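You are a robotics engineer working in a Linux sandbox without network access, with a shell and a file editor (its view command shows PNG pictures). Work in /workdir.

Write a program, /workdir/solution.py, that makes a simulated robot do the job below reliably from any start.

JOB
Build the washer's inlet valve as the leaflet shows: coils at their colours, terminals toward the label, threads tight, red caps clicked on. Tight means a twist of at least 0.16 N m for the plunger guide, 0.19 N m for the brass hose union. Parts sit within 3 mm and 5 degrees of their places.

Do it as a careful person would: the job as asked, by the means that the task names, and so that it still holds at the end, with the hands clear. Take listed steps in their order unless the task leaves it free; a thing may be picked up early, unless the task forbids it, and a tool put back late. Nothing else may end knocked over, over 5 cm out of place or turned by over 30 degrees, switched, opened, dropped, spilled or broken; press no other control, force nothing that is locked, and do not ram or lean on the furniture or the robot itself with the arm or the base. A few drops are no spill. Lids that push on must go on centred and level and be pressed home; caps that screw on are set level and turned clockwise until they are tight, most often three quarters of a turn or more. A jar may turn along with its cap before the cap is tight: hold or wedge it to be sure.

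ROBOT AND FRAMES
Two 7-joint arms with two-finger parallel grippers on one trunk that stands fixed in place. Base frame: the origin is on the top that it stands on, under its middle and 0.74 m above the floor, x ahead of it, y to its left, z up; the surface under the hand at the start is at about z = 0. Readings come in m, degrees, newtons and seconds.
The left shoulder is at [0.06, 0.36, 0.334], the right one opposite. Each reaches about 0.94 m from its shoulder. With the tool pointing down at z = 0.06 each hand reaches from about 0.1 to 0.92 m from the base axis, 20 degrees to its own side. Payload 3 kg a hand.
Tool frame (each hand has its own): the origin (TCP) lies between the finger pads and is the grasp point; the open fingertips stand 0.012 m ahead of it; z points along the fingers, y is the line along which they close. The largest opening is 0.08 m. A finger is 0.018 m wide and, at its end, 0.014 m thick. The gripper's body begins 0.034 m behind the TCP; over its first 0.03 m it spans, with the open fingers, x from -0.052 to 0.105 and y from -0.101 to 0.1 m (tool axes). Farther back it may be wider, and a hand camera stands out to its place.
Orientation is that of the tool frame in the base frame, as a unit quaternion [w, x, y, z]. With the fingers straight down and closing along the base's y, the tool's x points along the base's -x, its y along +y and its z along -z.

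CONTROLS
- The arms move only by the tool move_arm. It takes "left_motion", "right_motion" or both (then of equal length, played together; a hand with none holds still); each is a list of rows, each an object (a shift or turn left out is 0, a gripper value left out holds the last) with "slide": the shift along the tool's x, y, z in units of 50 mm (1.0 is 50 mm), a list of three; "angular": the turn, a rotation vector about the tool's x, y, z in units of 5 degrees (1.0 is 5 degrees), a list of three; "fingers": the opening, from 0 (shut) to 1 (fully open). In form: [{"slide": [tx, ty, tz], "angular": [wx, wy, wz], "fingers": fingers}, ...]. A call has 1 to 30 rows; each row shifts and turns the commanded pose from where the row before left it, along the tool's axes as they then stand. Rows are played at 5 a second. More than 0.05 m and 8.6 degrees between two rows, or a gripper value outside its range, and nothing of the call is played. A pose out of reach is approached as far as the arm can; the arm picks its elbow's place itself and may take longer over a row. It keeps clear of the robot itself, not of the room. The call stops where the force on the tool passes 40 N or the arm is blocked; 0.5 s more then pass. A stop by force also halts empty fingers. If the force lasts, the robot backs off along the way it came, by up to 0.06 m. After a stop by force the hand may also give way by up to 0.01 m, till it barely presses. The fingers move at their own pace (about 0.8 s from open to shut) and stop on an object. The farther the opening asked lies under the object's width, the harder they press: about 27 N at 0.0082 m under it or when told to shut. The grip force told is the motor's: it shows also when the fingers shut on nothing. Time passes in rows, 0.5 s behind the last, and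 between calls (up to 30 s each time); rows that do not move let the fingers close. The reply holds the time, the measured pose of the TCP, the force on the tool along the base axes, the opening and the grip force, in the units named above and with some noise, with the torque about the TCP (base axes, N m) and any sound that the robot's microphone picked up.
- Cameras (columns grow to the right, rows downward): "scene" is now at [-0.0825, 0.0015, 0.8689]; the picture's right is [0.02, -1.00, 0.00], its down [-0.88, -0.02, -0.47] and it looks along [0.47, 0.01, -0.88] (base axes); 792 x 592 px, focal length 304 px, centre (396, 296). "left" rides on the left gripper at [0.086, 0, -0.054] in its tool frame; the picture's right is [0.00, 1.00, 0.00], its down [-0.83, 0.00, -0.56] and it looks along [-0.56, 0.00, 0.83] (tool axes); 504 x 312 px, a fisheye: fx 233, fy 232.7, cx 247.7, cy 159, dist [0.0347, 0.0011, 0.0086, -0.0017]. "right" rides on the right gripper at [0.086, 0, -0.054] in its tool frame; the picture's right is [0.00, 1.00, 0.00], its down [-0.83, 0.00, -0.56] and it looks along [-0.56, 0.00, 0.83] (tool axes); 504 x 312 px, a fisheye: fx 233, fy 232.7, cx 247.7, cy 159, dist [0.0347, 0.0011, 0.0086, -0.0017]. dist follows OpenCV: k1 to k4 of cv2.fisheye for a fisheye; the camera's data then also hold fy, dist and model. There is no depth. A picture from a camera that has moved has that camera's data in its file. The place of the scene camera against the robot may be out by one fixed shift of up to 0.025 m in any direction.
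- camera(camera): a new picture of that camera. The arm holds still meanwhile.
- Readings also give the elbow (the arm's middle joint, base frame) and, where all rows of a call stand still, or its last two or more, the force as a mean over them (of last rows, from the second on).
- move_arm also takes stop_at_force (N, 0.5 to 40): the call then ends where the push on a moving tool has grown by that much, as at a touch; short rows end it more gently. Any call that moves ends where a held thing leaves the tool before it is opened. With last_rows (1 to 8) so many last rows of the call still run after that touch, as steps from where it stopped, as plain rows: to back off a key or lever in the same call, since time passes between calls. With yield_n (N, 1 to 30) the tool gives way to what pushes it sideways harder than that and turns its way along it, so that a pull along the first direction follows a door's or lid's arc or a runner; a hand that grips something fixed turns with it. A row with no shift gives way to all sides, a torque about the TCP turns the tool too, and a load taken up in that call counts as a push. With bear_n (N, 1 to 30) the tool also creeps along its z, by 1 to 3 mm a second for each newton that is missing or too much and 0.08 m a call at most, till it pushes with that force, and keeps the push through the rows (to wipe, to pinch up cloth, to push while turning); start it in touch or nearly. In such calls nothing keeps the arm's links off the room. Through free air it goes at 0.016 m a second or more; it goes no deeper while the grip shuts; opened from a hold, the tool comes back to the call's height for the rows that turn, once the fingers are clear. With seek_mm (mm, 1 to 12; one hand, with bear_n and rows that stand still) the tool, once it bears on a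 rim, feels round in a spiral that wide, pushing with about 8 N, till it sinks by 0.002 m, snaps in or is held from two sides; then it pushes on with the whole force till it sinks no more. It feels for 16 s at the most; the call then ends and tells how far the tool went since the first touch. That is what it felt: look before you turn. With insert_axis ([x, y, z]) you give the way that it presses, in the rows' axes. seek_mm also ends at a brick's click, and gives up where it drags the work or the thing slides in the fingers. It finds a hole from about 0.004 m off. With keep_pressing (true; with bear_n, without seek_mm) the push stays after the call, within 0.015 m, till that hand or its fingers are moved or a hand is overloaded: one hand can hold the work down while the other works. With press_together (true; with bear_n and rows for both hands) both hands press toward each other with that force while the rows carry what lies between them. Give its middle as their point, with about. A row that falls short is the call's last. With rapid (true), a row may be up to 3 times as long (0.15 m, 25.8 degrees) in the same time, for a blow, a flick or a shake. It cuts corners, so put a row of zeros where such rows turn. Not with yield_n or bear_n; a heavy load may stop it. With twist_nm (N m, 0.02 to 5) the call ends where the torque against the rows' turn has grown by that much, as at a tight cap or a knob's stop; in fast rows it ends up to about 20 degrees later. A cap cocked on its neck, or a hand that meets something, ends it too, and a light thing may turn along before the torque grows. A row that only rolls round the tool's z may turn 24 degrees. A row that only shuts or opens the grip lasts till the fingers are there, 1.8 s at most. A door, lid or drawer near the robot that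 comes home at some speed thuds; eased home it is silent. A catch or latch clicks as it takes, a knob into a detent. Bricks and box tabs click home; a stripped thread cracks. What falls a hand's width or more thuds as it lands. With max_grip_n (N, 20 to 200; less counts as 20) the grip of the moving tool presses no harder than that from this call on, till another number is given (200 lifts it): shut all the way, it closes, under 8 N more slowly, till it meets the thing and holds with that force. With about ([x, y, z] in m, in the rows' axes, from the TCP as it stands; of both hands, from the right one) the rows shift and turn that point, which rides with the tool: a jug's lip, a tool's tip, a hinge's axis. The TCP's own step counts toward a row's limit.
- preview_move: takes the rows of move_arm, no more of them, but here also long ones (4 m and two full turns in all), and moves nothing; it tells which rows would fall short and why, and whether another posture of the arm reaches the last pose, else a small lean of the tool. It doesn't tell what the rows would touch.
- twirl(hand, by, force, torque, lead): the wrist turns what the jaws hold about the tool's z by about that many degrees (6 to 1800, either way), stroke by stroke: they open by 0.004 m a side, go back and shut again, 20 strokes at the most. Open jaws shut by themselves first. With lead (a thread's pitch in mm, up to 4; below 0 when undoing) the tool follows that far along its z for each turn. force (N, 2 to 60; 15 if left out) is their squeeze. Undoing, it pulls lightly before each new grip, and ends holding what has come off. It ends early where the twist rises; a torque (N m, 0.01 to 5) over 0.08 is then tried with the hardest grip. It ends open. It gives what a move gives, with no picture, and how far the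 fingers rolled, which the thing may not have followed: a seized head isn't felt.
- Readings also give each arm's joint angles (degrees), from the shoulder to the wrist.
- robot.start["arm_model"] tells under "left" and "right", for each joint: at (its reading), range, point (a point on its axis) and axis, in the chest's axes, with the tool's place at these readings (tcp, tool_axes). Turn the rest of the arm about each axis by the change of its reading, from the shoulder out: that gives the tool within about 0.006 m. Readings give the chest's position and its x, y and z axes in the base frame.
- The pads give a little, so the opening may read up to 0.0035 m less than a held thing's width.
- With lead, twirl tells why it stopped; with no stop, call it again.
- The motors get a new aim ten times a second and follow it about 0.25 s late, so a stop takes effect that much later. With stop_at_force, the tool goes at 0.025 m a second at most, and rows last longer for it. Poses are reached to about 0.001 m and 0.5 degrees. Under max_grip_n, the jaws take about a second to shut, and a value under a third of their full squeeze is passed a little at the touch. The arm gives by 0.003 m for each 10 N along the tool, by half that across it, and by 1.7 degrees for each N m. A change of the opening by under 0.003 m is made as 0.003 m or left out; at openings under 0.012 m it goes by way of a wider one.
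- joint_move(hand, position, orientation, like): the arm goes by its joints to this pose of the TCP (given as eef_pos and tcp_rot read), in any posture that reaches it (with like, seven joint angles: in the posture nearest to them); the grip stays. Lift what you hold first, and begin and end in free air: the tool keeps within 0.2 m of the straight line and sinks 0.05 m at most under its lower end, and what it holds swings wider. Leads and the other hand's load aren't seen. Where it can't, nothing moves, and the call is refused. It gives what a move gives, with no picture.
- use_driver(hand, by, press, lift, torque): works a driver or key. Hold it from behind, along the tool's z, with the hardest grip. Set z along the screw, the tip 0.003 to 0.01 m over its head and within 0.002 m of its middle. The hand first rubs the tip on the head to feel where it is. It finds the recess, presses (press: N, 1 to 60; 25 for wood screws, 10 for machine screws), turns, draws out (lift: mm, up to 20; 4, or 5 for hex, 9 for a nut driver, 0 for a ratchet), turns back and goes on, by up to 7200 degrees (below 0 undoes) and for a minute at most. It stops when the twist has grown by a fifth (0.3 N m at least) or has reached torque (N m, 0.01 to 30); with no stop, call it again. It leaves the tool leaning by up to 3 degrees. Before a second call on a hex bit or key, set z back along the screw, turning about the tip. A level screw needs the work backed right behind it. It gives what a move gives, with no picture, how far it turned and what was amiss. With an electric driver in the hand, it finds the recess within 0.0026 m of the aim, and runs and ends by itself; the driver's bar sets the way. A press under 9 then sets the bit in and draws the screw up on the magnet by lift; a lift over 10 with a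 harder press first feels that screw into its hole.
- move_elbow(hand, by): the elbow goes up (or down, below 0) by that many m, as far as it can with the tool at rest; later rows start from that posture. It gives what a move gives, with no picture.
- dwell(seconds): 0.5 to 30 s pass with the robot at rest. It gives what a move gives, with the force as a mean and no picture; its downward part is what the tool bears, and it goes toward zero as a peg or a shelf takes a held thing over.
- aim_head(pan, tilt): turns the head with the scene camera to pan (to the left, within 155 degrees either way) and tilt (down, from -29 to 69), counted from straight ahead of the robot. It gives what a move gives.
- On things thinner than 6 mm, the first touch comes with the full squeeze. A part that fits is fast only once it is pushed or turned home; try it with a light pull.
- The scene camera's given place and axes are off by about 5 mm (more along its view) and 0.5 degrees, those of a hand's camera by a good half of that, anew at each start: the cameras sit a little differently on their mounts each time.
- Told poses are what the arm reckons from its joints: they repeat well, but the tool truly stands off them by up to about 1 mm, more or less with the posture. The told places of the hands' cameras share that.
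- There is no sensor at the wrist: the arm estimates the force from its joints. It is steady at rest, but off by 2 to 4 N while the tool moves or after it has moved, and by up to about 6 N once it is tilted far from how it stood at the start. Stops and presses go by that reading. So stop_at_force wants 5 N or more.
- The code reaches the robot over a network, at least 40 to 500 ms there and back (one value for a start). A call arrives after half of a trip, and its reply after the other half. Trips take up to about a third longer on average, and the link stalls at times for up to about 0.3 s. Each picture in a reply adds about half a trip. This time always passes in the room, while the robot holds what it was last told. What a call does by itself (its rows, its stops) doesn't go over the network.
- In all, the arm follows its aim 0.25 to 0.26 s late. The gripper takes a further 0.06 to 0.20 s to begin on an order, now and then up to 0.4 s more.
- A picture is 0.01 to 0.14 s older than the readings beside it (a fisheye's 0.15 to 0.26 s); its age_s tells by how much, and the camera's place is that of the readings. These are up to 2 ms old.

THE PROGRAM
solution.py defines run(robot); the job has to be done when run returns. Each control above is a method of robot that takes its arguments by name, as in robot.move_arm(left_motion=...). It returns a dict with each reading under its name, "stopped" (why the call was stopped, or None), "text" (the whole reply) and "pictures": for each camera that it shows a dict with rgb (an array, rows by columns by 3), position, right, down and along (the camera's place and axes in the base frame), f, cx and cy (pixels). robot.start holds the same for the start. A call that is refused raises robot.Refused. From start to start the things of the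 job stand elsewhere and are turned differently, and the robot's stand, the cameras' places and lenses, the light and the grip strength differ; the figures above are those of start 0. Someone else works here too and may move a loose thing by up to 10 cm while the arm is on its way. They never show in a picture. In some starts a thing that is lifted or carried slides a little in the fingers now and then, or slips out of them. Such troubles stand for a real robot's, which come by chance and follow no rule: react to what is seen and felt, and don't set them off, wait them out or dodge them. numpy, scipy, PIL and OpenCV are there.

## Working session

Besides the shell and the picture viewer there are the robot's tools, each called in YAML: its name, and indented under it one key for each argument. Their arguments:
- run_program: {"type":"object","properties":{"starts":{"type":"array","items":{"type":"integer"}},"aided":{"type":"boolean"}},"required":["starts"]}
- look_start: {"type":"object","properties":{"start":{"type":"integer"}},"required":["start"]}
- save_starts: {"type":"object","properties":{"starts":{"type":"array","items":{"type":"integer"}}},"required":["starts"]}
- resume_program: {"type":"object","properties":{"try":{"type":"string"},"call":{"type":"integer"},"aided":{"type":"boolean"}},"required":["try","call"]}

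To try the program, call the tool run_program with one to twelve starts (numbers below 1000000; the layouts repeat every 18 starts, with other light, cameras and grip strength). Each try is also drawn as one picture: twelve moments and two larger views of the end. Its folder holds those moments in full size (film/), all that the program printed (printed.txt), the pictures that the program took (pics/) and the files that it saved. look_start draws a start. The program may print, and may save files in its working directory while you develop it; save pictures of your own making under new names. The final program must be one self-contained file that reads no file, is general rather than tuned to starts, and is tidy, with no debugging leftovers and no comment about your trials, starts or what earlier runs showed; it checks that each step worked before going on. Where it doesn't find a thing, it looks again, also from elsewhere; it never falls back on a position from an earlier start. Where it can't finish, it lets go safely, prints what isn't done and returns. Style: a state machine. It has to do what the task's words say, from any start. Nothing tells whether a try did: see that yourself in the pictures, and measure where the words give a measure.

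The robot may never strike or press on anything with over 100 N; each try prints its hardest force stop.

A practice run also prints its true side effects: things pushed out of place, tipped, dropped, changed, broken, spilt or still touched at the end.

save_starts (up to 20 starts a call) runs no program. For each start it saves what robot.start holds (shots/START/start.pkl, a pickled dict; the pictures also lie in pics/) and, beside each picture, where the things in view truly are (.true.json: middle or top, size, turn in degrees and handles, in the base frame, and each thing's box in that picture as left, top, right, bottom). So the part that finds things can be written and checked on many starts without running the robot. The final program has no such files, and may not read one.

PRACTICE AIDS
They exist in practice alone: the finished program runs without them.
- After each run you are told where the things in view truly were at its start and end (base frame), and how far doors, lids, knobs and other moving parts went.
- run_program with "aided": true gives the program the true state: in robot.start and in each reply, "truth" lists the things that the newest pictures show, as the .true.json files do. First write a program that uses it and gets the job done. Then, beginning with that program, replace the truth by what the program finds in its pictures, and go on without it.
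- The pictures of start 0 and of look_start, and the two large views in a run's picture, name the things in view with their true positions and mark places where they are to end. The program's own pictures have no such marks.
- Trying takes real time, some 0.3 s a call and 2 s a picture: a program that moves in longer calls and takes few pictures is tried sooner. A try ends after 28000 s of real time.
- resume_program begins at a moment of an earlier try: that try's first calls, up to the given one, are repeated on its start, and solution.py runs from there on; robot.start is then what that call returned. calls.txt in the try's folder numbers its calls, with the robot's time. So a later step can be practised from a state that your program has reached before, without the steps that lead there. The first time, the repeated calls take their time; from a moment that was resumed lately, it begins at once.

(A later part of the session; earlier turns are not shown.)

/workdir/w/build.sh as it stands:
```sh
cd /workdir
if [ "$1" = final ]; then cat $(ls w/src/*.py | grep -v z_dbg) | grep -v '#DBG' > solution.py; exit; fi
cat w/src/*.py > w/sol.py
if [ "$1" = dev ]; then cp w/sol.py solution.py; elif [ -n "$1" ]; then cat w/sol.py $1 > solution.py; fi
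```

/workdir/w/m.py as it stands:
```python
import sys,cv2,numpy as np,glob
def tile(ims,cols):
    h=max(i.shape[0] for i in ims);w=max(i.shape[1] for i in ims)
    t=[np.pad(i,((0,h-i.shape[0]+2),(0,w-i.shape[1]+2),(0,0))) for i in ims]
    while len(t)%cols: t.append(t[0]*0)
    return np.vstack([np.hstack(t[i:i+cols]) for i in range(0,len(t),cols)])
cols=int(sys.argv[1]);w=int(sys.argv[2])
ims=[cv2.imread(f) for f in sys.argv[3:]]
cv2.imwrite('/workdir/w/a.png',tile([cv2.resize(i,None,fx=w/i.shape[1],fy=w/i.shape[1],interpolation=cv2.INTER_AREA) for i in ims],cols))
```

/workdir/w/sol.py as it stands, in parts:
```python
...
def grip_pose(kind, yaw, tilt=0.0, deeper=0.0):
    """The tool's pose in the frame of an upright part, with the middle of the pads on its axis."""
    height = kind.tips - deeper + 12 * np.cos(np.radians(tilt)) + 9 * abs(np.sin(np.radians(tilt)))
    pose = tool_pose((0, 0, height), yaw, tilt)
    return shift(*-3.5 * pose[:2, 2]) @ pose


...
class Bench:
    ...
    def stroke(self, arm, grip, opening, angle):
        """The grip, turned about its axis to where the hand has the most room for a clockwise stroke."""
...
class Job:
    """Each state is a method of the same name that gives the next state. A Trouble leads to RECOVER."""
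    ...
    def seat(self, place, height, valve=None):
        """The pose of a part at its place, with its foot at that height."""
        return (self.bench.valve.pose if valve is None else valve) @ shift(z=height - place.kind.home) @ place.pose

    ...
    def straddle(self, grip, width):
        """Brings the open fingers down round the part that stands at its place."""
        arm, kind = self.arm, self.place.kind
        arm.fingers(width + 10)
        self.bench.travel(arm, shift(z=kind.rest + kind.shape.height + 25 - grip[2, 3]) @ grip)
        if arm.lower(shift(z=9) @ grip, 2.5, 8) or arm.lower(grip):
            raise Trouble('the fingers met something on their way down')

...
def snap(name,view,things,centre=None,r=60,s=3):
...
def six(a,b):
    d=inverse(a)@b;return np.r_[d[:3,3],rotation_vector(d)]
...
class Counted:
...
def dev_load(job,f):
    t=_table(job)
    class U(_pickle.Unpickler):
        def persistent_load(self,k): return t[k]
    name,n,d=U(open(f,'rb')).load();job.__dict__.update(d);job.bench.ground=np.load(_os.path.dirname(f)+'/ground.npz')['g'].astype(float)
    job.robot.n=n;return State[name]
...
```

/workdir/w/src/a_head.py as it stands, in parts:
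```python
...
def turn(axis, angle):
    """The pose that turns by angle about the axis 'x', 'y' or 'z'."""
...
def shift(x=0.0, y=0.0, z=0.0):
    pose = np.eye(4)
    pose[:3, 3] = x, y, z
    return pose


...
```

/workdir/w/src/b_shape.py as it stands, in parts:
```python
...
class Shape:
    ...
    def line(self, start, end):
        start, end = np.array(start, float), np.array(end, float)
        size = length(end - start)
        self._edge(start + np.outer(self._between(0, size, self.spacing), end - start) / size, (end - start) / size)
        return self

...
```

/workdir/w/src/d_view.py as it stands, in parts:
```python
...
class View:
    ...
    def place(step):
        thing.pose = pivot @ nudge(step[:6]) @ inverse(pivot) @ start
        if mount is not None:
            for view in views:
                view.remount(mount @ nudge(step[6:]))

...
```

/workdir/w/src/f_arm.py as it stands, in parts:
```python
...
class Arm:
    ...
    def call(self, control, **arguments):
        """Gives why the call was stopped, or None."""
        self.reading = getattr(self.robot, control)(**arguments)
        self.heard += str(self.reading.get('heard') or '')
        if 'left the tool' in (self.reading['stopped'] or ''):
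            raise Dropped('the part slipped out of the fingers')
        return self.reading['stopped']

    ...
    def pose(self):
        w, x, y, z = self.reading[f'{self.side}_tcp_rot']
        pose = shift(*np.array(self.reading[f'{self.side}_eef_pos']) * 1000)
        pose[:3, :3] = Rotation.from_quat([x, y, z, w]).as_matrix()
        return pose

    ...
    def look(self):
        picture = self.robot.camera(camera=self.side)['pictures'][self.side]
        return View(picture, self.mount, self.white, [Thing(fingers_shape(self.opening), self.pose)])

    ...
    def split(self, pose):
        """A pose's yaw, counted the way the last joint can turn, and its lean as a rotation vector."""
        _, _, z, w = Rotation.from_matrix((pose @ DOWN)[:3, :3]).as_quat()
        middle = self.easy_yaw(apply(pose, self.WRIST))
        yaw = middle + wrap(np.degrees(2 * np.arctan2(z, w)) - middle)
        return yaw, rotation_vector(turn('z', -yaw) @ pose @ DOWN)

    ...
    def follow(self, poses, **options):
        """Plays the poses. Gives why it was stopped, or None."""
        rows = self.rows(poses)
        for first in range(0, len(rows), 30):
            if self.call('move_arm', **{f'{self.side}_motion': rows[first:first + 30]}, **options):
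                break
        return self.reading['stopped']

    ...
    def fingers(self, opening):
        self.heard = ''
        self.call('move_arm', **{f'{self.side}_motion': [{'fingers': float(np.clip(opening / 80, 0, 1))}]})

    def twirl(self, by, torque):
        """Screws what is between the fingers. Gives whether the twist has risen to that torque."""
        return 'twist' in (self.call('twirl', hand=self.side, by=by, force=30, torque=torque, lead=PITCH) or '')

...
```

```bash
cd /workdir; echo 8; cat runs/034_start8/log.txt | cut -c1-200 | grep -B4 -A3 '!!' ; echo 15; cat runs/034_start15/log.txt | cut -c1-200 | awk '/clamp bar t/{f=1} f' | head -14;  cat runs/034_start15/log.txt | cut -c1-200 | tail -32 | head -22; echo 1;  cat runs/034_start1/log.txt | cut -c1-200 | awk '/diaphragm t/{f=1} f' | grep -v "valve view" | head -40
```

```text
8
   touch -0.20 [ 0.  -0.5] [1.2, -0.1, 0.2] False 
   check 0.71 0.71 [-0.  -0.  -1.1]
== [226] plunger guide t415 left cost 28 at [ 299.3 -198.4    4. ] yaw -15>-15 tilt 0 aside 0 to [364.4  58.5  49. ] q3 13.30
   locate [(0.03, 0.01, array([4. , 4.2, 0. , 0. , 0. , 0. ]))] uide:0.47 coil:0.44 coil:0.38  cap:0.50  cap:0.08
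!! LOCATE: the plunger guide is no longer where it was
[235]
[236]
   plunger guide 0.07@240,240 0.05@291,235 0.05@396,231 0.04@358,291
--
== [387] yellow coil t1034 left cost 2 at [ 323.6 -263.4    4. ] yaw -92>-90 tilt 0 aside 0 to [364.3   0.5  63. ] q3 108.90
   locate [(0.82, 0.51, array([-0.4, -3. ,  0. ,  0. ,  0. , -9.6]))] coil:0.45  cap:0.68  cap:0.75
   grasp 0.43 refit [0.1 0.5 0.7 0.  0.  0.1] off [-0.3 -0.2  0.8 -0.2  0.1 -0.1]
   width 41.30 24.90
!! GRASP: the fingers have not shut on the yellow coil as they should
[397]
   straightened [-42.7, -30.4, -0.9, 149.0, -0.7, 61.4, -3.4]
15
== [52] clamp bar t119 right cost 202 at [ 471.2 -526.4   14. ] yaw -92>-0 tilt 0 aside -20 to [ 214.7 -863.8    0. ] q3 -122.30
   locate [(0.91, 0.91, array([ 0.1, -0.5,  0. ,  0. ,  0. , -0. ]))] 
   grasp 0.92 refit [-0.2  0.5  0.6  0.   0.   0. ] off [18.8  0.6  0.7  0.2  0.1 -0. ]
   width 27.30 41.20
   in hand 0.90 0.86 [ 0.2  0.6 -0.1  0.  -0.1 -0.1] 27.30
!! SET_DOWN: the part slipped out of the fingers
[66]
[67]
   clamp bar 0.02@318,-316 0.02@343,-195
   clamp bar 0.06@246,-685 0.03@269,-685
== [86] diaphragm t222 right cost 35 at [ 318.  -221.2    4. ] yaw 0>-45 tilt 12 aside 0 to [ 365.3 -442.    46. ] q3 -139.30
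   locate [(0.86, 0.82, array([ 0.4, -0.4,  0. ,  0. ,  0. ,  0. ]))] ragm:0.91 ragm:0.93 nger:0.52 nger:0.27 nger:0.61 iter:0.64 nion:0.28
   grasp 0.80 refit [-0.1  0.1 -0.   0.   0.   0. ] off [ 0.6 -1.  -0.5 -0.4 -0.   0.2]
   width 10.90 3.60
[364]
   stroke 109.91 6
   twirl 1.00 1 -0.29  
   twirl 0.00 0 -0.99 the force on the tool passed its limit at 45 N (the readings are from after the stop); the commanded pose is now the measured one 
   twirl 0.00 0 -0.79 the force on the tool passed its limit at 60 N (the readings are from after the stop); the commanded pose is now the measured one 
   twirl 0.00 0 -0.99 the force on the tool passed its limit at 45 N (the readings are from after the stop); the commanded pose is now the measured one 
   twirl 0.00 0 -0.99 the force on the tool passed its limit at 41 N (the readings are from after the stop); the commanded pose is now the measured one 
   twirl 0.00 0 -0.79 the force on the tool passed its limit at 52 N (the readings are from after the stop); the commanded pose is now the measured one 
   twirl 0.00 0 -0.89 the force on the tool passed its limit at 43 N (the readings are from after the stop); the commanded pose is now the measured one 
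   twirl 0.00 0 -0.89 the force on the tool passed its limit at 44 N (the readings are from after the stop); the commanded pose is now the measured one 
   twirl 0.00 0 -1.09 the force on the tool passed its limit at 46 N (the readings are from after the stop); the commanded pose is now the measured one 
   twirl 0.00 0 -0.89 the force on the tool passed its limit at 48 N (the readings are from after the stop); the commanded pose is now the measured one 
   twirl 0.00 0 -0.89 the force on the tool passed its limit at 41 N (the readings are from after the stop); the commanded pose is now the measured one 
   twirl 0.00 0 -0.79 the force on the tool passed its limit at 61 N (the readings are from after the stop); the commanded pose is now the measured one 
   twirl 0.00 0 -0.79 the force on the tool passed its limit at 43 N (the readings are from after the stop); the commanded pose is now the measured one 
   twirl 0.00 0 -0.99 the force on the tool passed its limit at 50 N (the readings are from after the stop); the commanded pose is now the measured one 
!! TIGHTEN: the right hand did not get where it was sent
[398]
!! RECOVER: the right hand did not get where it was sent
[399]
!! RECOVER: the right hand did not get where it was sent
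[400]
1
== [66] diaphragm t158 right cost 84 at [258.8 277.4   4. ] yaw 0>45 tilt 0 aside 0 to [364.2  57.2  46. ] q3 -16.60
   straightened [-46.3, -30.8, 2.0, 149.2, 1.3, 61.8, -5.6]
calibrated right [366.5   0.5] -0.11 [ 1.3  0.4  2.4 -0.1  0.1  0.3]
   locate [(0.87, 0.83, array([1.9, 1.5, 0. , 0. , 0. , 0. ]))] ragm:0.41 ragm:0.00 nger:0.00 nger:0.19 nger:0.33 iter:0.25 nion:0.27
   grasp 0.68 refit [-0.6 -0.2  0.6  0.   0.   0. ] off [-0.7 -0.5  0.4  0.  -0.1  0. ]
   width 12.30 2.20
   in hand 0.53 0.39 [-0.2  0.1 -0.2  0.  -0.5  0. ] 12.30
   in hand 0.50 0.00 [-0.1 -0.3  0.1  0.  -1.   0. ] 12.30
!! INSERT: the diaphragm is not seen in the fingers
[103]
[104]
   diaphragm 0.11@251,200 0.06@205,193 0.06@381,334 0.04@306,216
   diaphragm 0.11@154,-303 0.08@181,-178 0.04@400,-344 0.04@385,-342
== [123] diaphragm t263 left cost 151 at [213.5 269.9   4. ] yaw -30>-30 tilt 40 aside 0 to [364.2  57.2  46. ] q3 2.00
   locate [(0.91, 0.91, array([ 0.3, -0.4,  0. ,  0. ,  0. ,  0. ]))] ragm:0.89 nger:0.00 nger:0.00 nger:0.00 iter:0.00
   grasp 0.80 refit [ 0.2 -0.1 -0.9  0.   0.   0. ] off [ 0.6 -0.2 -1.3  0.1  0.1  0.3]
   width 12.60 1.40
   in hand 0.60 0.47 [ 0.3 -0.1  0.1 -0.   0.2  0. ] 12.60
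   in hand 0.46 0.27 [ 0.3  0.1 -0.  -0.  -1.8 -0. ] 12.60
   valve [ 0.9 -0.6  0.1  0.   0.  -0. ]
   aim [1. 0.] [-0.3 -0.2  0.1]
!! INSERT: the part slipped out of the fingers
[143]
== [144] diaphragm t301 left cost 167 at [168.1 262.3   4. ] yaw -30>-30 tilt 40 aside 0 to [364.2  57.2  46. ] q3 37.30
   locate [(0.9, 0.9, array([ 0.5, -0.2,  0. ,  0. ,  0. ,  0. ]))] nger:0.00 nger:0.00
   grasp 0.75 refit [ 0.1 -0.2 -0.6  0.   0.   0. ] off [ 0.2 -0.2 -0.  -0.1 -0.  -0. ]
   width 12.90 1.50
   in hand 0.55 0.41 [-0.4 -0.  -0.1 -0.  -0.9 -0. ] 12.90
   in hand 0.50 0.46 [-0.1  0.1  0.  -0.  -0.9 -0. ] 12.90
   valve [ 1.1 -0.8  0.3  0.   0.   0. ]
   aim [ 1.2 -0.6] [ 0.1  0.1 -0. ]
   touch 10.50 [0.2 0.1] [3.5, 0.8, 2.7] True 
!! INSERT: the part slipped out of the fingers
[163]
[164]
   diaphragm 0.08@137,262 0.06@200,191 0.06@130,293 0.06@381,334
   diaphragm 0.06@423,-229 0.04@291,-219 0.04@219,-319 0.04@181,-177
!! SEARCH: no diaphragm is found
[183]
[184]
```

```bash
cd /workdir; ls runs/034_start15/film; cat runs/034_start15/log.txt | grep '^==' | cut -c1-170; grep -A6 '== \[66\]' runs/030_start10/log.txt; python3 w/m.py 2 700 $(ls runs/034_start15/film/* | tail -2) $(ls runs/034_start8/dbg*grasp* | tail -1) $(ls runs/034_start15/dbg*check* | tail -1)
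```

```text
00_0s.png
01_22s.png
02_44s.png
03_90s.png
04_119s.png
05_169s.png
06_263s.png
07_367s.png
08_481s.png
09_711s.png
10_902s.png
11_1155s.png
== [52] clamp bar t119 right cost 202 at [ 471.2 -526.4   14. ] yaw -92>-0 tilt 0 aside -20 to [ 214.7 -863.8    0. ] q3 -122.30
== [86] diaphragm t222 right cost 35 at [ 318.  -221.2    4. ] yaw 0>-45 tilt 12 aside 0 to [ 365.3 -442.    46. ] q3 -139.30
== [127] diaphragm t340 right cost 47 at [ 272.7 -213.1    4. ] yaw 45>45 tilt 22 aside 0 to [ 365.2 -500.    46. ] q3 -136.10
== [168] diaphragm t455 right cost 66 at [ 227.5 -204.6    4. ] yaw 30>30 tilt 32 aside 0 to [ 365.1 -558.    46. ] q3 -137.20
== [209] plunger t570 right cost 45 at [ 333.4 -291.2    4. ] yaw 45>45 tilt 12 aside 0 to [ 365.3 -442.    51. ] q3 -108.30
== [250] plunger t685 right cost 64 at [ 284.5 -282.1    4. ] yaw 30>30 tilt 22 aside 0 to [ 365.2 -500.    51. ] q3 -107.40
== [291] plunger t798 right cost 81 at [ 235.6 -273.1    4. ] yaw 15>15 tilt 40 aside 0 to [ 365.1 -558.    51. ] q3 -107.60
== [332] plunger guide t916 right cost 24 at [ 299.3 -711.8    4. ] yaw -0>-0 tilt 12 aside 0 to [ 365.3 -442.    49. ] q3 -138.00
== [66] diaphragm t171 left cost 21 at [371.8 351.8   4. ] yaw -60>-60 tilt 0 aside 0 to [364.4 159.2  46. ] q3 33.00
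   locate [(0.77, array([ 0.1, -0.1,  0. ,  0. ,  0. ,  0. ]))] ragm:0.83 ragm:0.76 nger:0.28 nger:0.00 nger:0.33 iter:0.54 nion:0.33
   grasp 0.55 refit [-0.1  0.4  0.6  0.   0.   0. ] off [-0.2  0.   0.5  0.1 -0.1 -0.4]
   width 13.10 1.70
   in hand 0.00 [ 0.1  0.   0.1 -0.  -0.1 -0. ] [ 0.1 -0.1  0.1]
!! GRASP: the diaphragm is not seen in the fingers
[78]
```

View /workdir/w/a.png

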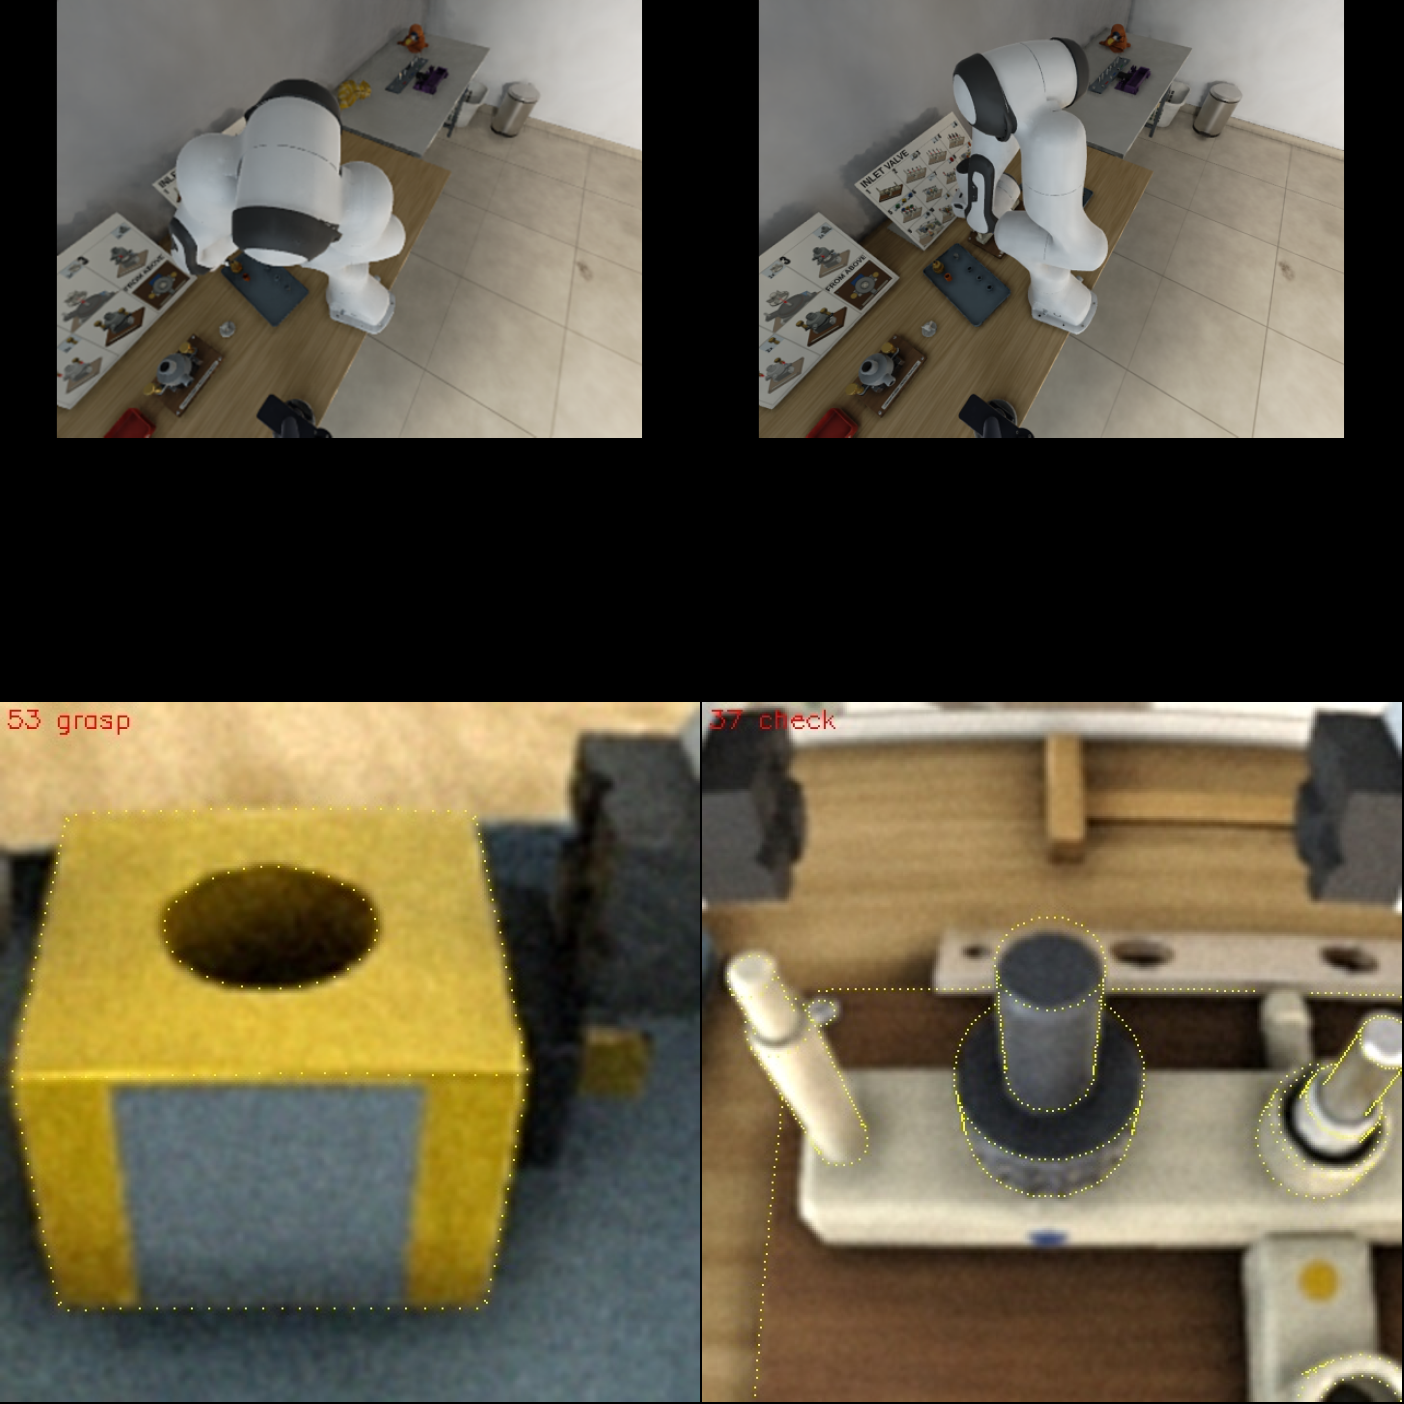

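```bash
cd /workdir; cat > w/r_exp.py <<'E'
def run(robot):
    robot=Counted(robot);job=Job(robot);dev_load(job,'/workdir/runs/034_start15/st_364.pkl')
    for a in job.bench.arms: a.call('dwell',seconds=0.5)
    bench, arm, kind = job.bench, job.arm, job.place.kind
    def st(n):
        r=arm.reading
        print(n,(r['stopped'] or '')[:50],r.get('fingers rolled'),r.get('strokes'),six(grip,arm.pose),r['right_wrist_force'],r['right_torque'],round(arm.opening,1),r['right_joint angles'])
    grip = bench.stroke(arm, job.seat(job.place, kind.home, job.valve) @ grip_pose(kind, 0, 0, 23), 44, 50)
    print(grip[:3,3],arm.split(grip)[0])
    job.straddle(grip,34);st('down')
    snap('nut',arm.look(),[],None,s=2)
    arm.fingers(25);st('shut');arm.fingers(44);st('open')
    for i in range(3):
        arm.twirl(50,0.25);st('twirl')
        snap('nut',arm.look(),[],None,s=2)
        back = shift(z=max(arm.pose[2, 3] - grip[2, 3], 0)) @ grip
        arm.follow(arm.line(arm.pose, back) + [back]);st('back')
E
bash w/build.sh w/r_exp.py
```

```text
(no output)
```

resume_program:
  try: "034_start15"
  call: 364

```text
start 15: the program ran to its end; ended at 1143 s after 20 calls; force stops 1, the hardest at 40 N; side effects: none; picture: runs/035_start15/film.png
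truly, at the start (base frame, m): rubber diaphragm middle [0.227, -0.205, 0.011], turned 80.0 degrees; steel plunger middle [0.235, -0.273, 0.021], turned 80.0 degrees; blue coil middle [0.245, -0.776, 0.017], turned -84.0 degrees; rubber diaphragm middle [0.272, -0.213, 0.011], turned 80.0 degrees; steel plunger middle [0.284, -0.282, 0.021], turned 80.0 degrees; yellow coil middle [0.321, -0.777, 0.017], turned -98.0 degrees; rubber diaphragm middle [0.318, -0.221, 0.011], turned 80.0 degrees; steel plunger middle [0.333, -0.291, 0.021], turned 80.0 degrees; green coil middle [0.169, -0.773, 0.017], turned -88.0 degrees; clamp bar middle [0.471, -0.526, 0.017], turned -92.0 degrees; flow limiter middle [0.37, -0.23, 0.017], turned 80.0 degrees; mesh strainer middle [0.402, -0.303, 0.015], turned 80.0 degrees; plunger guide middle [0.167, -0.707, 0.033], turned 88.0 degrees; plunger guide middle [0.233, -0.709, 0.033], turned 88.0 degrees; plunger guide middle [0.299, -0.712, 0.033], turned 88.0 degrees; push cap middle [0.367, -0.714, 0.012], turned 88.0 degrees
truly, at the end (base frame, m): rubber diaphragm middle [0.365, -0.558, 0.053], turned 79.0 degrees; steel plunger middle [0.365, -0.558, 0.068], turned 80.0 degrees; rubber diaphragm middle [0.365, -0.5, 0.053], turned 81.0 degrees; steel plunger middle [0.365, -0.499, 0.068], turned 82.0 degrees; rubber diaphragm middle [0.365, -0.442, 0.053], turned 30.0 degrees; steel plunger middle [0.365, -0.442, 0.068], turned 80.0 degrees; clamp bar middle [0.428, -0.525, 0.009], turned -90.0 degrees; flow limiter middle [0.37, -0.23, 0.017], turned 80.0 degrees; mesh strainer middle [0.403, -0.303, 0.015], turned 80.0 degrees; plunger guide middle [0.365, -0.442, 0.071], turned 89.0 degrees; brass hose union middle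 [0.421, -0.24, 0.032], turned 80.0 degrees; bar rest middle [0.49, -0.527, 0.007], turned -89.0 degrees; grey seal tray middle [0.316, -0.251, 0.007], turned -100.0 degrees; inlet valve leaflet middle [0.617, -0.474, 0.133], turned -90.0 degrees; grey coil tray middle [0.261, -0.745, 0.006], turned -92.0 degrees; new impeller middle [0.313, -0.08, 0.012], turned -70.0 degrees
[ 365.7 -442.3   68.2] 109.90836317082034
down  None None [ 0.1  0.4 -0.2 -0.3  0.1 -0. ] [0.1, -1.0, -0.4] [0.14, 0.1, -0.03] 44.5 [113.7, -4.4, -135.3, 169.0, -23.0, 8.7, -108.9]
shut  None None [ 0.5  0.6 -0.3 -0.3  0.1 -0. ] [-0.1, -1.3, -0.2] [0.12, 0.08, -0.01] 32.5 [113.7, -4.4, -135.3, 169.0, -23.0, 8.7, -108.9]
open  None None [ 0.4  0.5 -0.2 -0.3  0.1 -0. ] [0.0, -0.9, -0.5] [0.13, 0.09, -0.02] 44.5 [113.7, -4.4, -135.4, 169.0, -23.1, 8.7, -108.9]
twirl the twist at the wrist rose to the torque asked fo 2.0 2 [ 0.5  0.7 -0.1 -0.2  0.1  6.3] [-0.9, -0.2, -0.1] [0.09, -0.06, -0.05] 50.4 [112.6, -4.7, -134.7, 168.9, -24.5, 8.6, -101.6]
back  None None [-0.5 -0.1  0.1 -0.2  0.1  0.3] [-1.2, 0.0, -1.0] [0.09, -0.05, -0.22] 50.4 [111.1, -4.9, -133.5, 168.9, -26.1, 8.7, -106.3]
twirl the twist at the wrist rose to the torque asked fo 1.0 2 [-0.4  0.5  0.5 -0.2  0.1  7.3] [-1.1, -0.6, -0.9] [0.18, -0.05, 0.05] 50.4 [110.8, -5.1, -133.4, 168.8, -26.8, 8.7, -98.8]
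back  None None [-0.5  0.5 -0.  -0.2  0.1 -0. ] [-1.8, -0.5, -0.9] [0.23, -0.15, 0.0] 50.4 [108.3, -5.1, -131.2, 168.8, -27.8, 8.9, -105.4]
twirl the twist at the wrist rose to the torque asked fo 1.0 2 [-0.3  0.5  0.3 -0.2  0.1  7.6] [-0.9, -0.3, -0.3] [0.2, -0.1, -0.08] 50.4 [108.5, -5.3, -131.6, 168.7, -28.4, 8.8, -97.5]
back  None None [-0.4 -0.4  0.3 -0.2  0.3 -0. ] [-1.3, 0.2, 0.1] [0.12, -0.14, -0.01] 50.4 [106.7, -5.7, -130.3, 168.4, -30.6, 9.1, -103.2]
```

```bash
cd /workdir; sed -n 362,404p runs/034_start15/calls.txt | tr '\n' ';' | cut -c1-900; cat > w/r_exp.py <<'E'
def run(robot):
    robot=Counted(robot);job=Job(robot);dev_load(job,'/workdir/runs/034_start15/st_364.pkl')
    for a in job.bench.arms: a.call('dwell',seconds=0.5)
    bench, arm, kind = job.bench, job.arm, job.place.kind
    def st(n):
        r=arm.reading
        print(n,(r['stopped'] or '')[:50],r.get('fingers rolled'),r.get('strokes'),six(grip,arm.pose),r['right_wrist_force'],round(arm.opening,1),r['right_joint angles'][3:],r.get('stops so far'))
    grip = bench.stroke(arm, job.seat(job.place, kind.home, job.valve) @ grip_pose(kind, 0, 0, 23), 44, 50)
    job.straddle(grip,34);st('down')
    for i in range(10):
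        arm.twirl(50,0.25);st('twirl')
        if 'force' in (arm.reading['stopped'] or ''): snap('nut',arm.look(),[],None,s=2)
        back = shift(z=-0.15*i) @ grip
        arm.follow(arm.line(arm.pose, back) + [back])
E
bash w/build.sh w/r_exp.py
```

```text
362 1073.7 s twirl;363 1075.1 s move_arm;364 1077.7 s move_arm;365 1079.0 s move_arm;366 1079.3 s preview_move;367 1086.2 s move_arm;368 1087.3 s move_arm;369 1092.6 s move_arm;370 1095.3 s move_arm;371 1107.7 s twirl;372 1108.8 s move_arm;373 1111.6 s twirl;374 1112.7 s move_arm;375 1114.9 s twirl;376 1116.0 s move_arm;377 1117.9 s twirl;378 1119.0 s move_arm;379 1120.8 s twirl;380 1121.9 s move_arm;381 1123.5 s twirl;382 1124.7 s move_arm;383 1126.2 s twirl;384 1127.3 s move_arm;385 1128.8 s twirl;386 1129.9 s move_arm;387 1131.8 s twirl;388 1133.0 s move_arm;389 1134.4 s twirl;390 1135.5 s move_arm;391 1137.0 s twirl;392 1138.2 s move_arm;393 1139.6 s twirl;394 1140.7 s move_arm;395 1142.3 s twirl;396 1143.4 s move_arm;397 1144.9 s twirl;398 1146.2 s move_arm;399 1147.4 s move_arm;400 1148.5 s move_arm;401 1149.7 s move_arm;402 1150.8 s move_arm;403 1151.8 s move_arm;404 1152.8 s move
```

resume_program:
  try: "034_start15"
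  call: 364

```text
start 15: the program ran to its end; ended at 1144 s after 37 calls; force stops 9, the hardest at 58 N; side effects: valve guide is still touched; picture: runs/036_start15/film.png
truly, at the start (base frame, m): rubber diaphragm middle [0.227, -0.205, 0.011], turned 80.0 degrees; steel plunger middle [0.235, -0.273, 0.021], turned 80.0 degrees; blue coil middle [0.245, -0.776, 0.017], turned -84.0 degrees; rubber diaphragm middle [0.272, -0.213, 0.011], turned 80.0 degrees; steel plunger middle [0.284, -0.282, 0.021], turned 80.0 degrees; yellow coil middle [0.321, -0.777, 0.017], turned -98.0 degrees; rubber diaphragm middle [0.318, -0.221, 0.011], turned 80.0 degrees; steel plunger middle [0.333, -0.291, 0.021], turned 80.0 degrees; green coil middle [0.169, -0.773, 0.017], turned -88.0 degrees; clamp bar middle [0.471, -0.526, 0.017], turned -92.0 degrees; flow limiter middle [0.37, -0.23, 0.017], turned 80.0 degrees; mesh strainer middle [0.402, -0.303, 0.015], turned 80.0 degrees; plunger guide middle [0.167, -0.707, 0.033], turned 88.0 degrees; plunger guide middle [0.233, -0.709, 0.033], turned 88.0 degrees; plunger guide middle [0.299, -0.712, 0.033], turned 88.0 degrees; push cap middle [0.367, -0.714, 0.012], turned 88.0 degrees
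truly, at the end (base frame, m): rubber diaphragm middle [0.365, -0.558, 0.053], turned 79.0 degrees; steel plunger middle [0.365, -0.558, 0.068], turned 80.0 degrees; rubber diaphragm middle [0.365, -0.5, 0.053], turned 81.0 degrees; steel plunger middle [0.365, -0.499, 0.068], turned 82.0 degrees; clamp bar middle [0.428, -0.525, 0.009], turned -90.0 degrees; flow limiter middle [0.37, -0.23, 0.017], turned 80.0 degrees; mesh strainer middle [0.403, -0.303, 0.015], turned 80.0 degrees; plunger guide middle [0.365, -0.442, 0.071], turned 92.0 degrees; brass hose union middle [0.421, -0.24, 0.032], turned 80.0 degrees; bar rest middle [0.49, -0.527, 0.007], turned -89.0 degrees; grey seal tray middle [0.316, -0.251, 0.007], turned -100.0 degrees; inlet valve leaflet middle [0.617, -0.474, 0.133], turned -90.0 degrees; grey coil tray middle [0.261, -0.745, 0.006], turned -92.0 degrees; new impeller middle [0.313, -0.08, 0.012], turned -70.0 degrees
down  None None [ 0.2  0.4  0.2 -0.2  0.1  0.1] [0.2, -0.5, 0.2] 44.5 [169.0, -24.3, 8.4, -107.9] 1, the hardest at 40 N
twirl the twist at the wrist rose to the torque asked fo 1.0 2 [ 0.6  0.7  0.3 -0.3  0.2  6.1] [0.3, 0.2, 0.1] 50.4 [168.9, -25.6, 8.5, -101.1] 1, the hardest at 40 N
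twirl the force on the tool passed its limit at 44 N (th 0.0 0 [-0.5  0.8  1.   0.3 -0.   0.7] [6.2, -2.7, -12.0] 32.8 [169.0, -26.4, 8.2, -106.0] 2, the hardest at 44 N
twirl the force on the tool passed its limit at 58 N (th 0.0 0 [-0.5  0.8  1.  -0.  -0.   0.9] [2.4, -2.0, -6.6] 32.5 [168.9, -26.7, 8.4, -105.6] 3, the hardest at 58 N
twirl the force on the tool passed its limit at 40 N (th 0.0 0 [-0.4  0.8  1.2  0.  -0.2  0.5] [-2.3, 0.2, 1.0] 32.8 [168.8, -27.4, 8.5, -105.5] 4, the hardest at 58 N
twirl the force on the tool passed its limit at 57 N (th 0.0 0 [-0.5  0.8  1.   0.1 -0.2  0.8] [3.7, -2.1, -8.1] 32.8 [168.9, -26.5, 8.5, -105.8] 5, the hardest at 58 N
twirl the force on the tool passed its limit at 42 N (th 1.0 1 [-0.1  0.7  1.3 -0.1  0.1  2.7] [-5.8, -0.5, 9.6] 32.5 [168.7, -28.7, 8.6, -102.2] 6, the hardest at 58 N
twirl the force on the tool passed its limit at 58 N (th 0.0 0 [-0.2  0.8  1.  -0.  -0.   0.6] [3.9, -2.8, -8.7] 32.5 [168.8, -28.5, 8.6, -104.5] 7, the hardest at 58 N
twirl the force on the tool passed its limit at 46 N (th 0.0 0 [-0.2  0.8  1.  -0.  -0.   0.3] [6.7, -0.8, -13.1] 32.5 [168.7, -28.5, 8.7, -104.8] 8, the hardest at 58 N
twirl the force on the tool passed its limit at 41 N (th 0.0 0 [-0.2  0.8  1.1 -0.  -0.   0.2] [5.7, -1.5, -12.3] 32.5 [168.7, -28.6, 8.7, -104.8] 9, the hardest at 58 N
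twirl the force on the tool passed its limit at 43 N (th 0.0 0 [-0.1  0.7  1.2 -0.2 -0.1  0.5] [-0.9, -1.2, -0.3] 32.5 [168.5, -28.9, 9.1, -104.3] 10, the hardest at 58 N
```

```bash
cd /workdir; cat > w/r_exp.py <<'E'
def run(robot):
    robot=Counted(robot);job=Job(robot);dev_load(job,'/workdir/runs/034_start15/st_364.pkl')
    for a in job.bench.arms: a.call('dwell',seconds=0.5)
    bench, arm, kind = job.bench, job.arm, job.place.kind
    def tr():
        for o in robot.camera(camera='right')['truth']:
            if 'guide' in o['name'] and abs(o['centre'][1]+0.442)<0.01: return o['yaw'],o['foot_top_z']
    def st(n,t=1):
        r=arm.reading
        print(n,(r['stopped'] or '')[:46],r.get('fingers rolled'),six(grip,arm.pose)[[0,1,2,5]],r['right_wrist_force'],r['right_torque'][2],round(arm.opening,1),r['right_grasp_force'],r.get('stops so far')[:2],tr() if t else '')
    grip = bench.stroke(arm, job.seat(job.place, kind.home, job.valve) @ grip_pose(kind, 0, 0, 23), 44, 50)
    job.straddle(grip,34);st('down')
    def back():
        arm.fingers(44);arm.follow(arm.line(arm.pose, grip) + [grip])
    for i in range(5):
        arm.call('move_arm',right_motion=[{'fingers':0.0}],max_grip_n=22);st('shut',0)
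        arm.follow([arm.pose@turn('z',2*k) for k in range(1,16)],twist_nm=0.22);st('turn')
        back()
    for i in range(5):
        arm.twirl(30,0.25);st('twirl22');back()
    arm.call('move_arm',right_motion=[{'fingers':0.55}],max_grip_n=200)
    for i in range(5):
        arm.twirl(30,0.25);st('twirl');back()
E
bash w/build.sh w/r_exp.py
```

```text
(no output)
```

resume_program:
  try: "034_start15"
  call: 364
  aided: true

```text
start 15: the program ran to its end; ended at 1240 s after 75 calls; force stops 5, the hardest at 51 N; side effects: none; picture: runs/037_start15/film.png
truly, at the start (base frame, m): rubber diaphragm middle [0.227, -0.205, 0.011], turned 80.0 degrees; steel plunger middle [0.235, -0.273, 0.021], turned 80.0 degrees; blue coil middle [0.245, -0.776, 0.017], turned -84.0 degrees; rubber diaphragm middle [0.272, -0.213, 0.011], turned 80.0 degrees; steel plunger middle [0.284, -0.282, 0.021], turned 80.0 degrees; yellow coil middle [0.321, -0.777, 0.017], turned -98.0 degrees; rubber diaphragm middle [0.318, -0.221, 0.011], turned 80.0 degrees; steel plunger middle [0.333, -0.291, 0.021], turned 80.0 degrees; green coil middle [0.169, -0.773, 0.017], turned -88.0 degrees; clamp bar middle [0.471, -0.526, 0.017], turned -92.0 degrees; flow limiter middle [0.37, -0.23, 0.017], turned 80.0 degrees; mesh strainer middle [0.402, -0.303, 0.015], turned 80.0 degrees; plunger guide middle [0.167, -0.707, 0.033], turned 88.0 degrees; plunger guide middle [0.233, -0.709, 0.033], turned 88.0 degrees; plunger guide middle [0.299, -0.712, 0.033], turned 88.0 degrees; push cap middle [0.367, -0.714, 0.012], turned 88.0 degrees
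truly, at the end (base frame, m): rubber diaphragm middle [0.365, -0.558, 0.053], turned 79.0 degrees; steel plunger middle [0.365, -0.558, 0.068], turned 80.0 degrees; rubber diaphragm middle [0.365, -0.5, 0.053], turned 81.0 degrees; steel plunger middle [0.365, -0.499, 0.068], turned 82.0 degrees; clamp bar middle [0.428, -0.525, 0.009], turned -90.0 degrees; flow limiter middle [0.37, -0.23, 0.017], turned 80.0 degrees; mesh strainer middle [0.403, -0.303, 0.015], turned 80.0 degrees; plunger guide middle [0.365, -0.442, 0.071], turned 89.0 degrees; brass hose union middle [0.421, -0.24, 0.032], turned 80.0 degrees; bar rest middle [0.49, -0.527, 0.007], turned -89.0 degrees; grey seal tray middle [0.316, -0.251, 0.007], turned -100.0 degrees; inlet valve leaflet middle [0.617, -0.474, 0.133], turned -90.0 degrees; grey coil tray middle [0.261, -0.745, 0.006], turned -92.0 degrees; new impeller middle [0.313, -0.08, 0.012], turned -70.0 degrees
down  None [ 0.1  0.1 -0.1 -0. ] [0.4, -1.1, -0.8] 0.05 44.5 0.1 1, (98.0, [0.042, 0.099])
shut  None [ 0.3  0.5 -0.  -0. ] [-0.3, -1.0, 0.1] 0.1 32.8 20.2 1, 
turn stopped in row 3 (right hand): the torque grew None [ 0.3  0.5 -0.   1.8] [0.4, -0.7, 0.2] -0.02 32.8 20.1 1, (95.0, [0.042, 0.099])
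shut  None [0.2 0.5 0.2 0.2] [-3.1, -3.0, 1.9] 0.06 32.5 20.6 1, 
turn stopped in row 3 (right hand): the torque grew None [0.3 0.5 0.2 1.4] [-0.7, -0.6, 2.6] -0.18 32.5 20.3 1, (94.0, [0.042, 0.099])
shut  None [ 0.2  0.5  0.5 -0. ] [0.1, -3.1, -0.9] -0.01 32.5 21.1 1, 
turn stopped in row 2 (right hand): the torque grew None [0.3 0.5 0.5 0.9] [1.5, -1.4, -0.3] -0.3 32.5 20.5 1, (94.0, [0.042, 0.099])
shut  None [-0.1  0.5 -0.1 -0.3] [-0.4, -1.0, -0.2] -0.14 32.5 20.7 1, 
turn stopped in row 2 (right hand): the torque grew None [ 0.   0.5 -0.1  0.8] [0.5, -0.7, -1.1] -0.15 32.5 20.7 1, (93.0, [0.042, 0.099])
shut  None [-0.   0.4  0.2  0.1] [-3.8, -2.5, 1.3] 0.06 32.5 20.3 1, 
turn stopped in row 2 (right hand): the torque grew None [0.2 0.5 0.2 0.8] [-0.9, -0.7, 1.6] -0.04 32.5 20.0 1, (94.0, [0.042, 0.099])
twirl22 the force on the tool passed its limit at 40 N 0.0 [0.2 0.5 0.7 0.1] [2.2, 0.9, 0.1] -0.01 32.5 24.8 2, (94.0, [0.042, 0.099])
twirl22 the twist at the wrist rose to the torque aske 2.0 [-0.2  0.6  0.1  4.1] [-1.0, -0.1, -0.3] -0.01 50.4 0.1 3, (91.0, [0.042, 0.099])
twirl22 the twist at the wrist rose to the torque aske 1.0 [-0.3  0.5  0.3  6.1] [0.1, 0.8, 0.9] 0.06 50.4 0.0 3, (89.0, [0.042, 0.099])
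twirl22 the force on the tool passed its limit at 40 N 0.0 [-0.6  0.5  1.   0.3] [-1.9, 2.0, 3.8] -0.09 32.8 26.0 4, (89.0, [0.042, 0.099])
twirl22 the force on the tool passed its limit at 51 N 0.0 [1.1 0.7 0.5 0.4] [5.7, -0.8, -8.8] -0.06 32.8 27.1 5, (89.0, [0.042, 0.099])
twirl the twist at the wrist rose to the torque aske 1.0 [-0.1  0.6  0.4  7.6] [-0.4, 1.0, -0.9] -0.15 50.4 0.1 5, (89.0, [0.042, 0.099])
twirl the twist at the wrist rose to the torque aske 1.0 [-0.1  0.6  0.4  6.8] [-0.3, 0.9, 0.1] -0.18 50.4 0.0 5, (89.0, [0.042, 0.099])
twirl the twist at the wrist rose to the torque aske 1.0 [-0.3  0.6 -0.2  7.4] [-1.1, 0.2, -1.2] -0.11 50.4 0.0 5, (89.0, [0.042, 0.099])
twirl the twist at the wrist rose to the torque aske 1.0 [-0.8  0.5  0.1  7.7] [-0.2, -0.5, 0.6] -0.07 50.4 0.2 5, (89.0, [0.042, 0.099])
twirl the force on the tool passed its limit at 44 N 0.0 [-0.2  0.8  0.4  0.1] [5.9, -0.4, -9.2] -0.09 32.8 27.3 6, (89.0, [0.042, 0.099])
```

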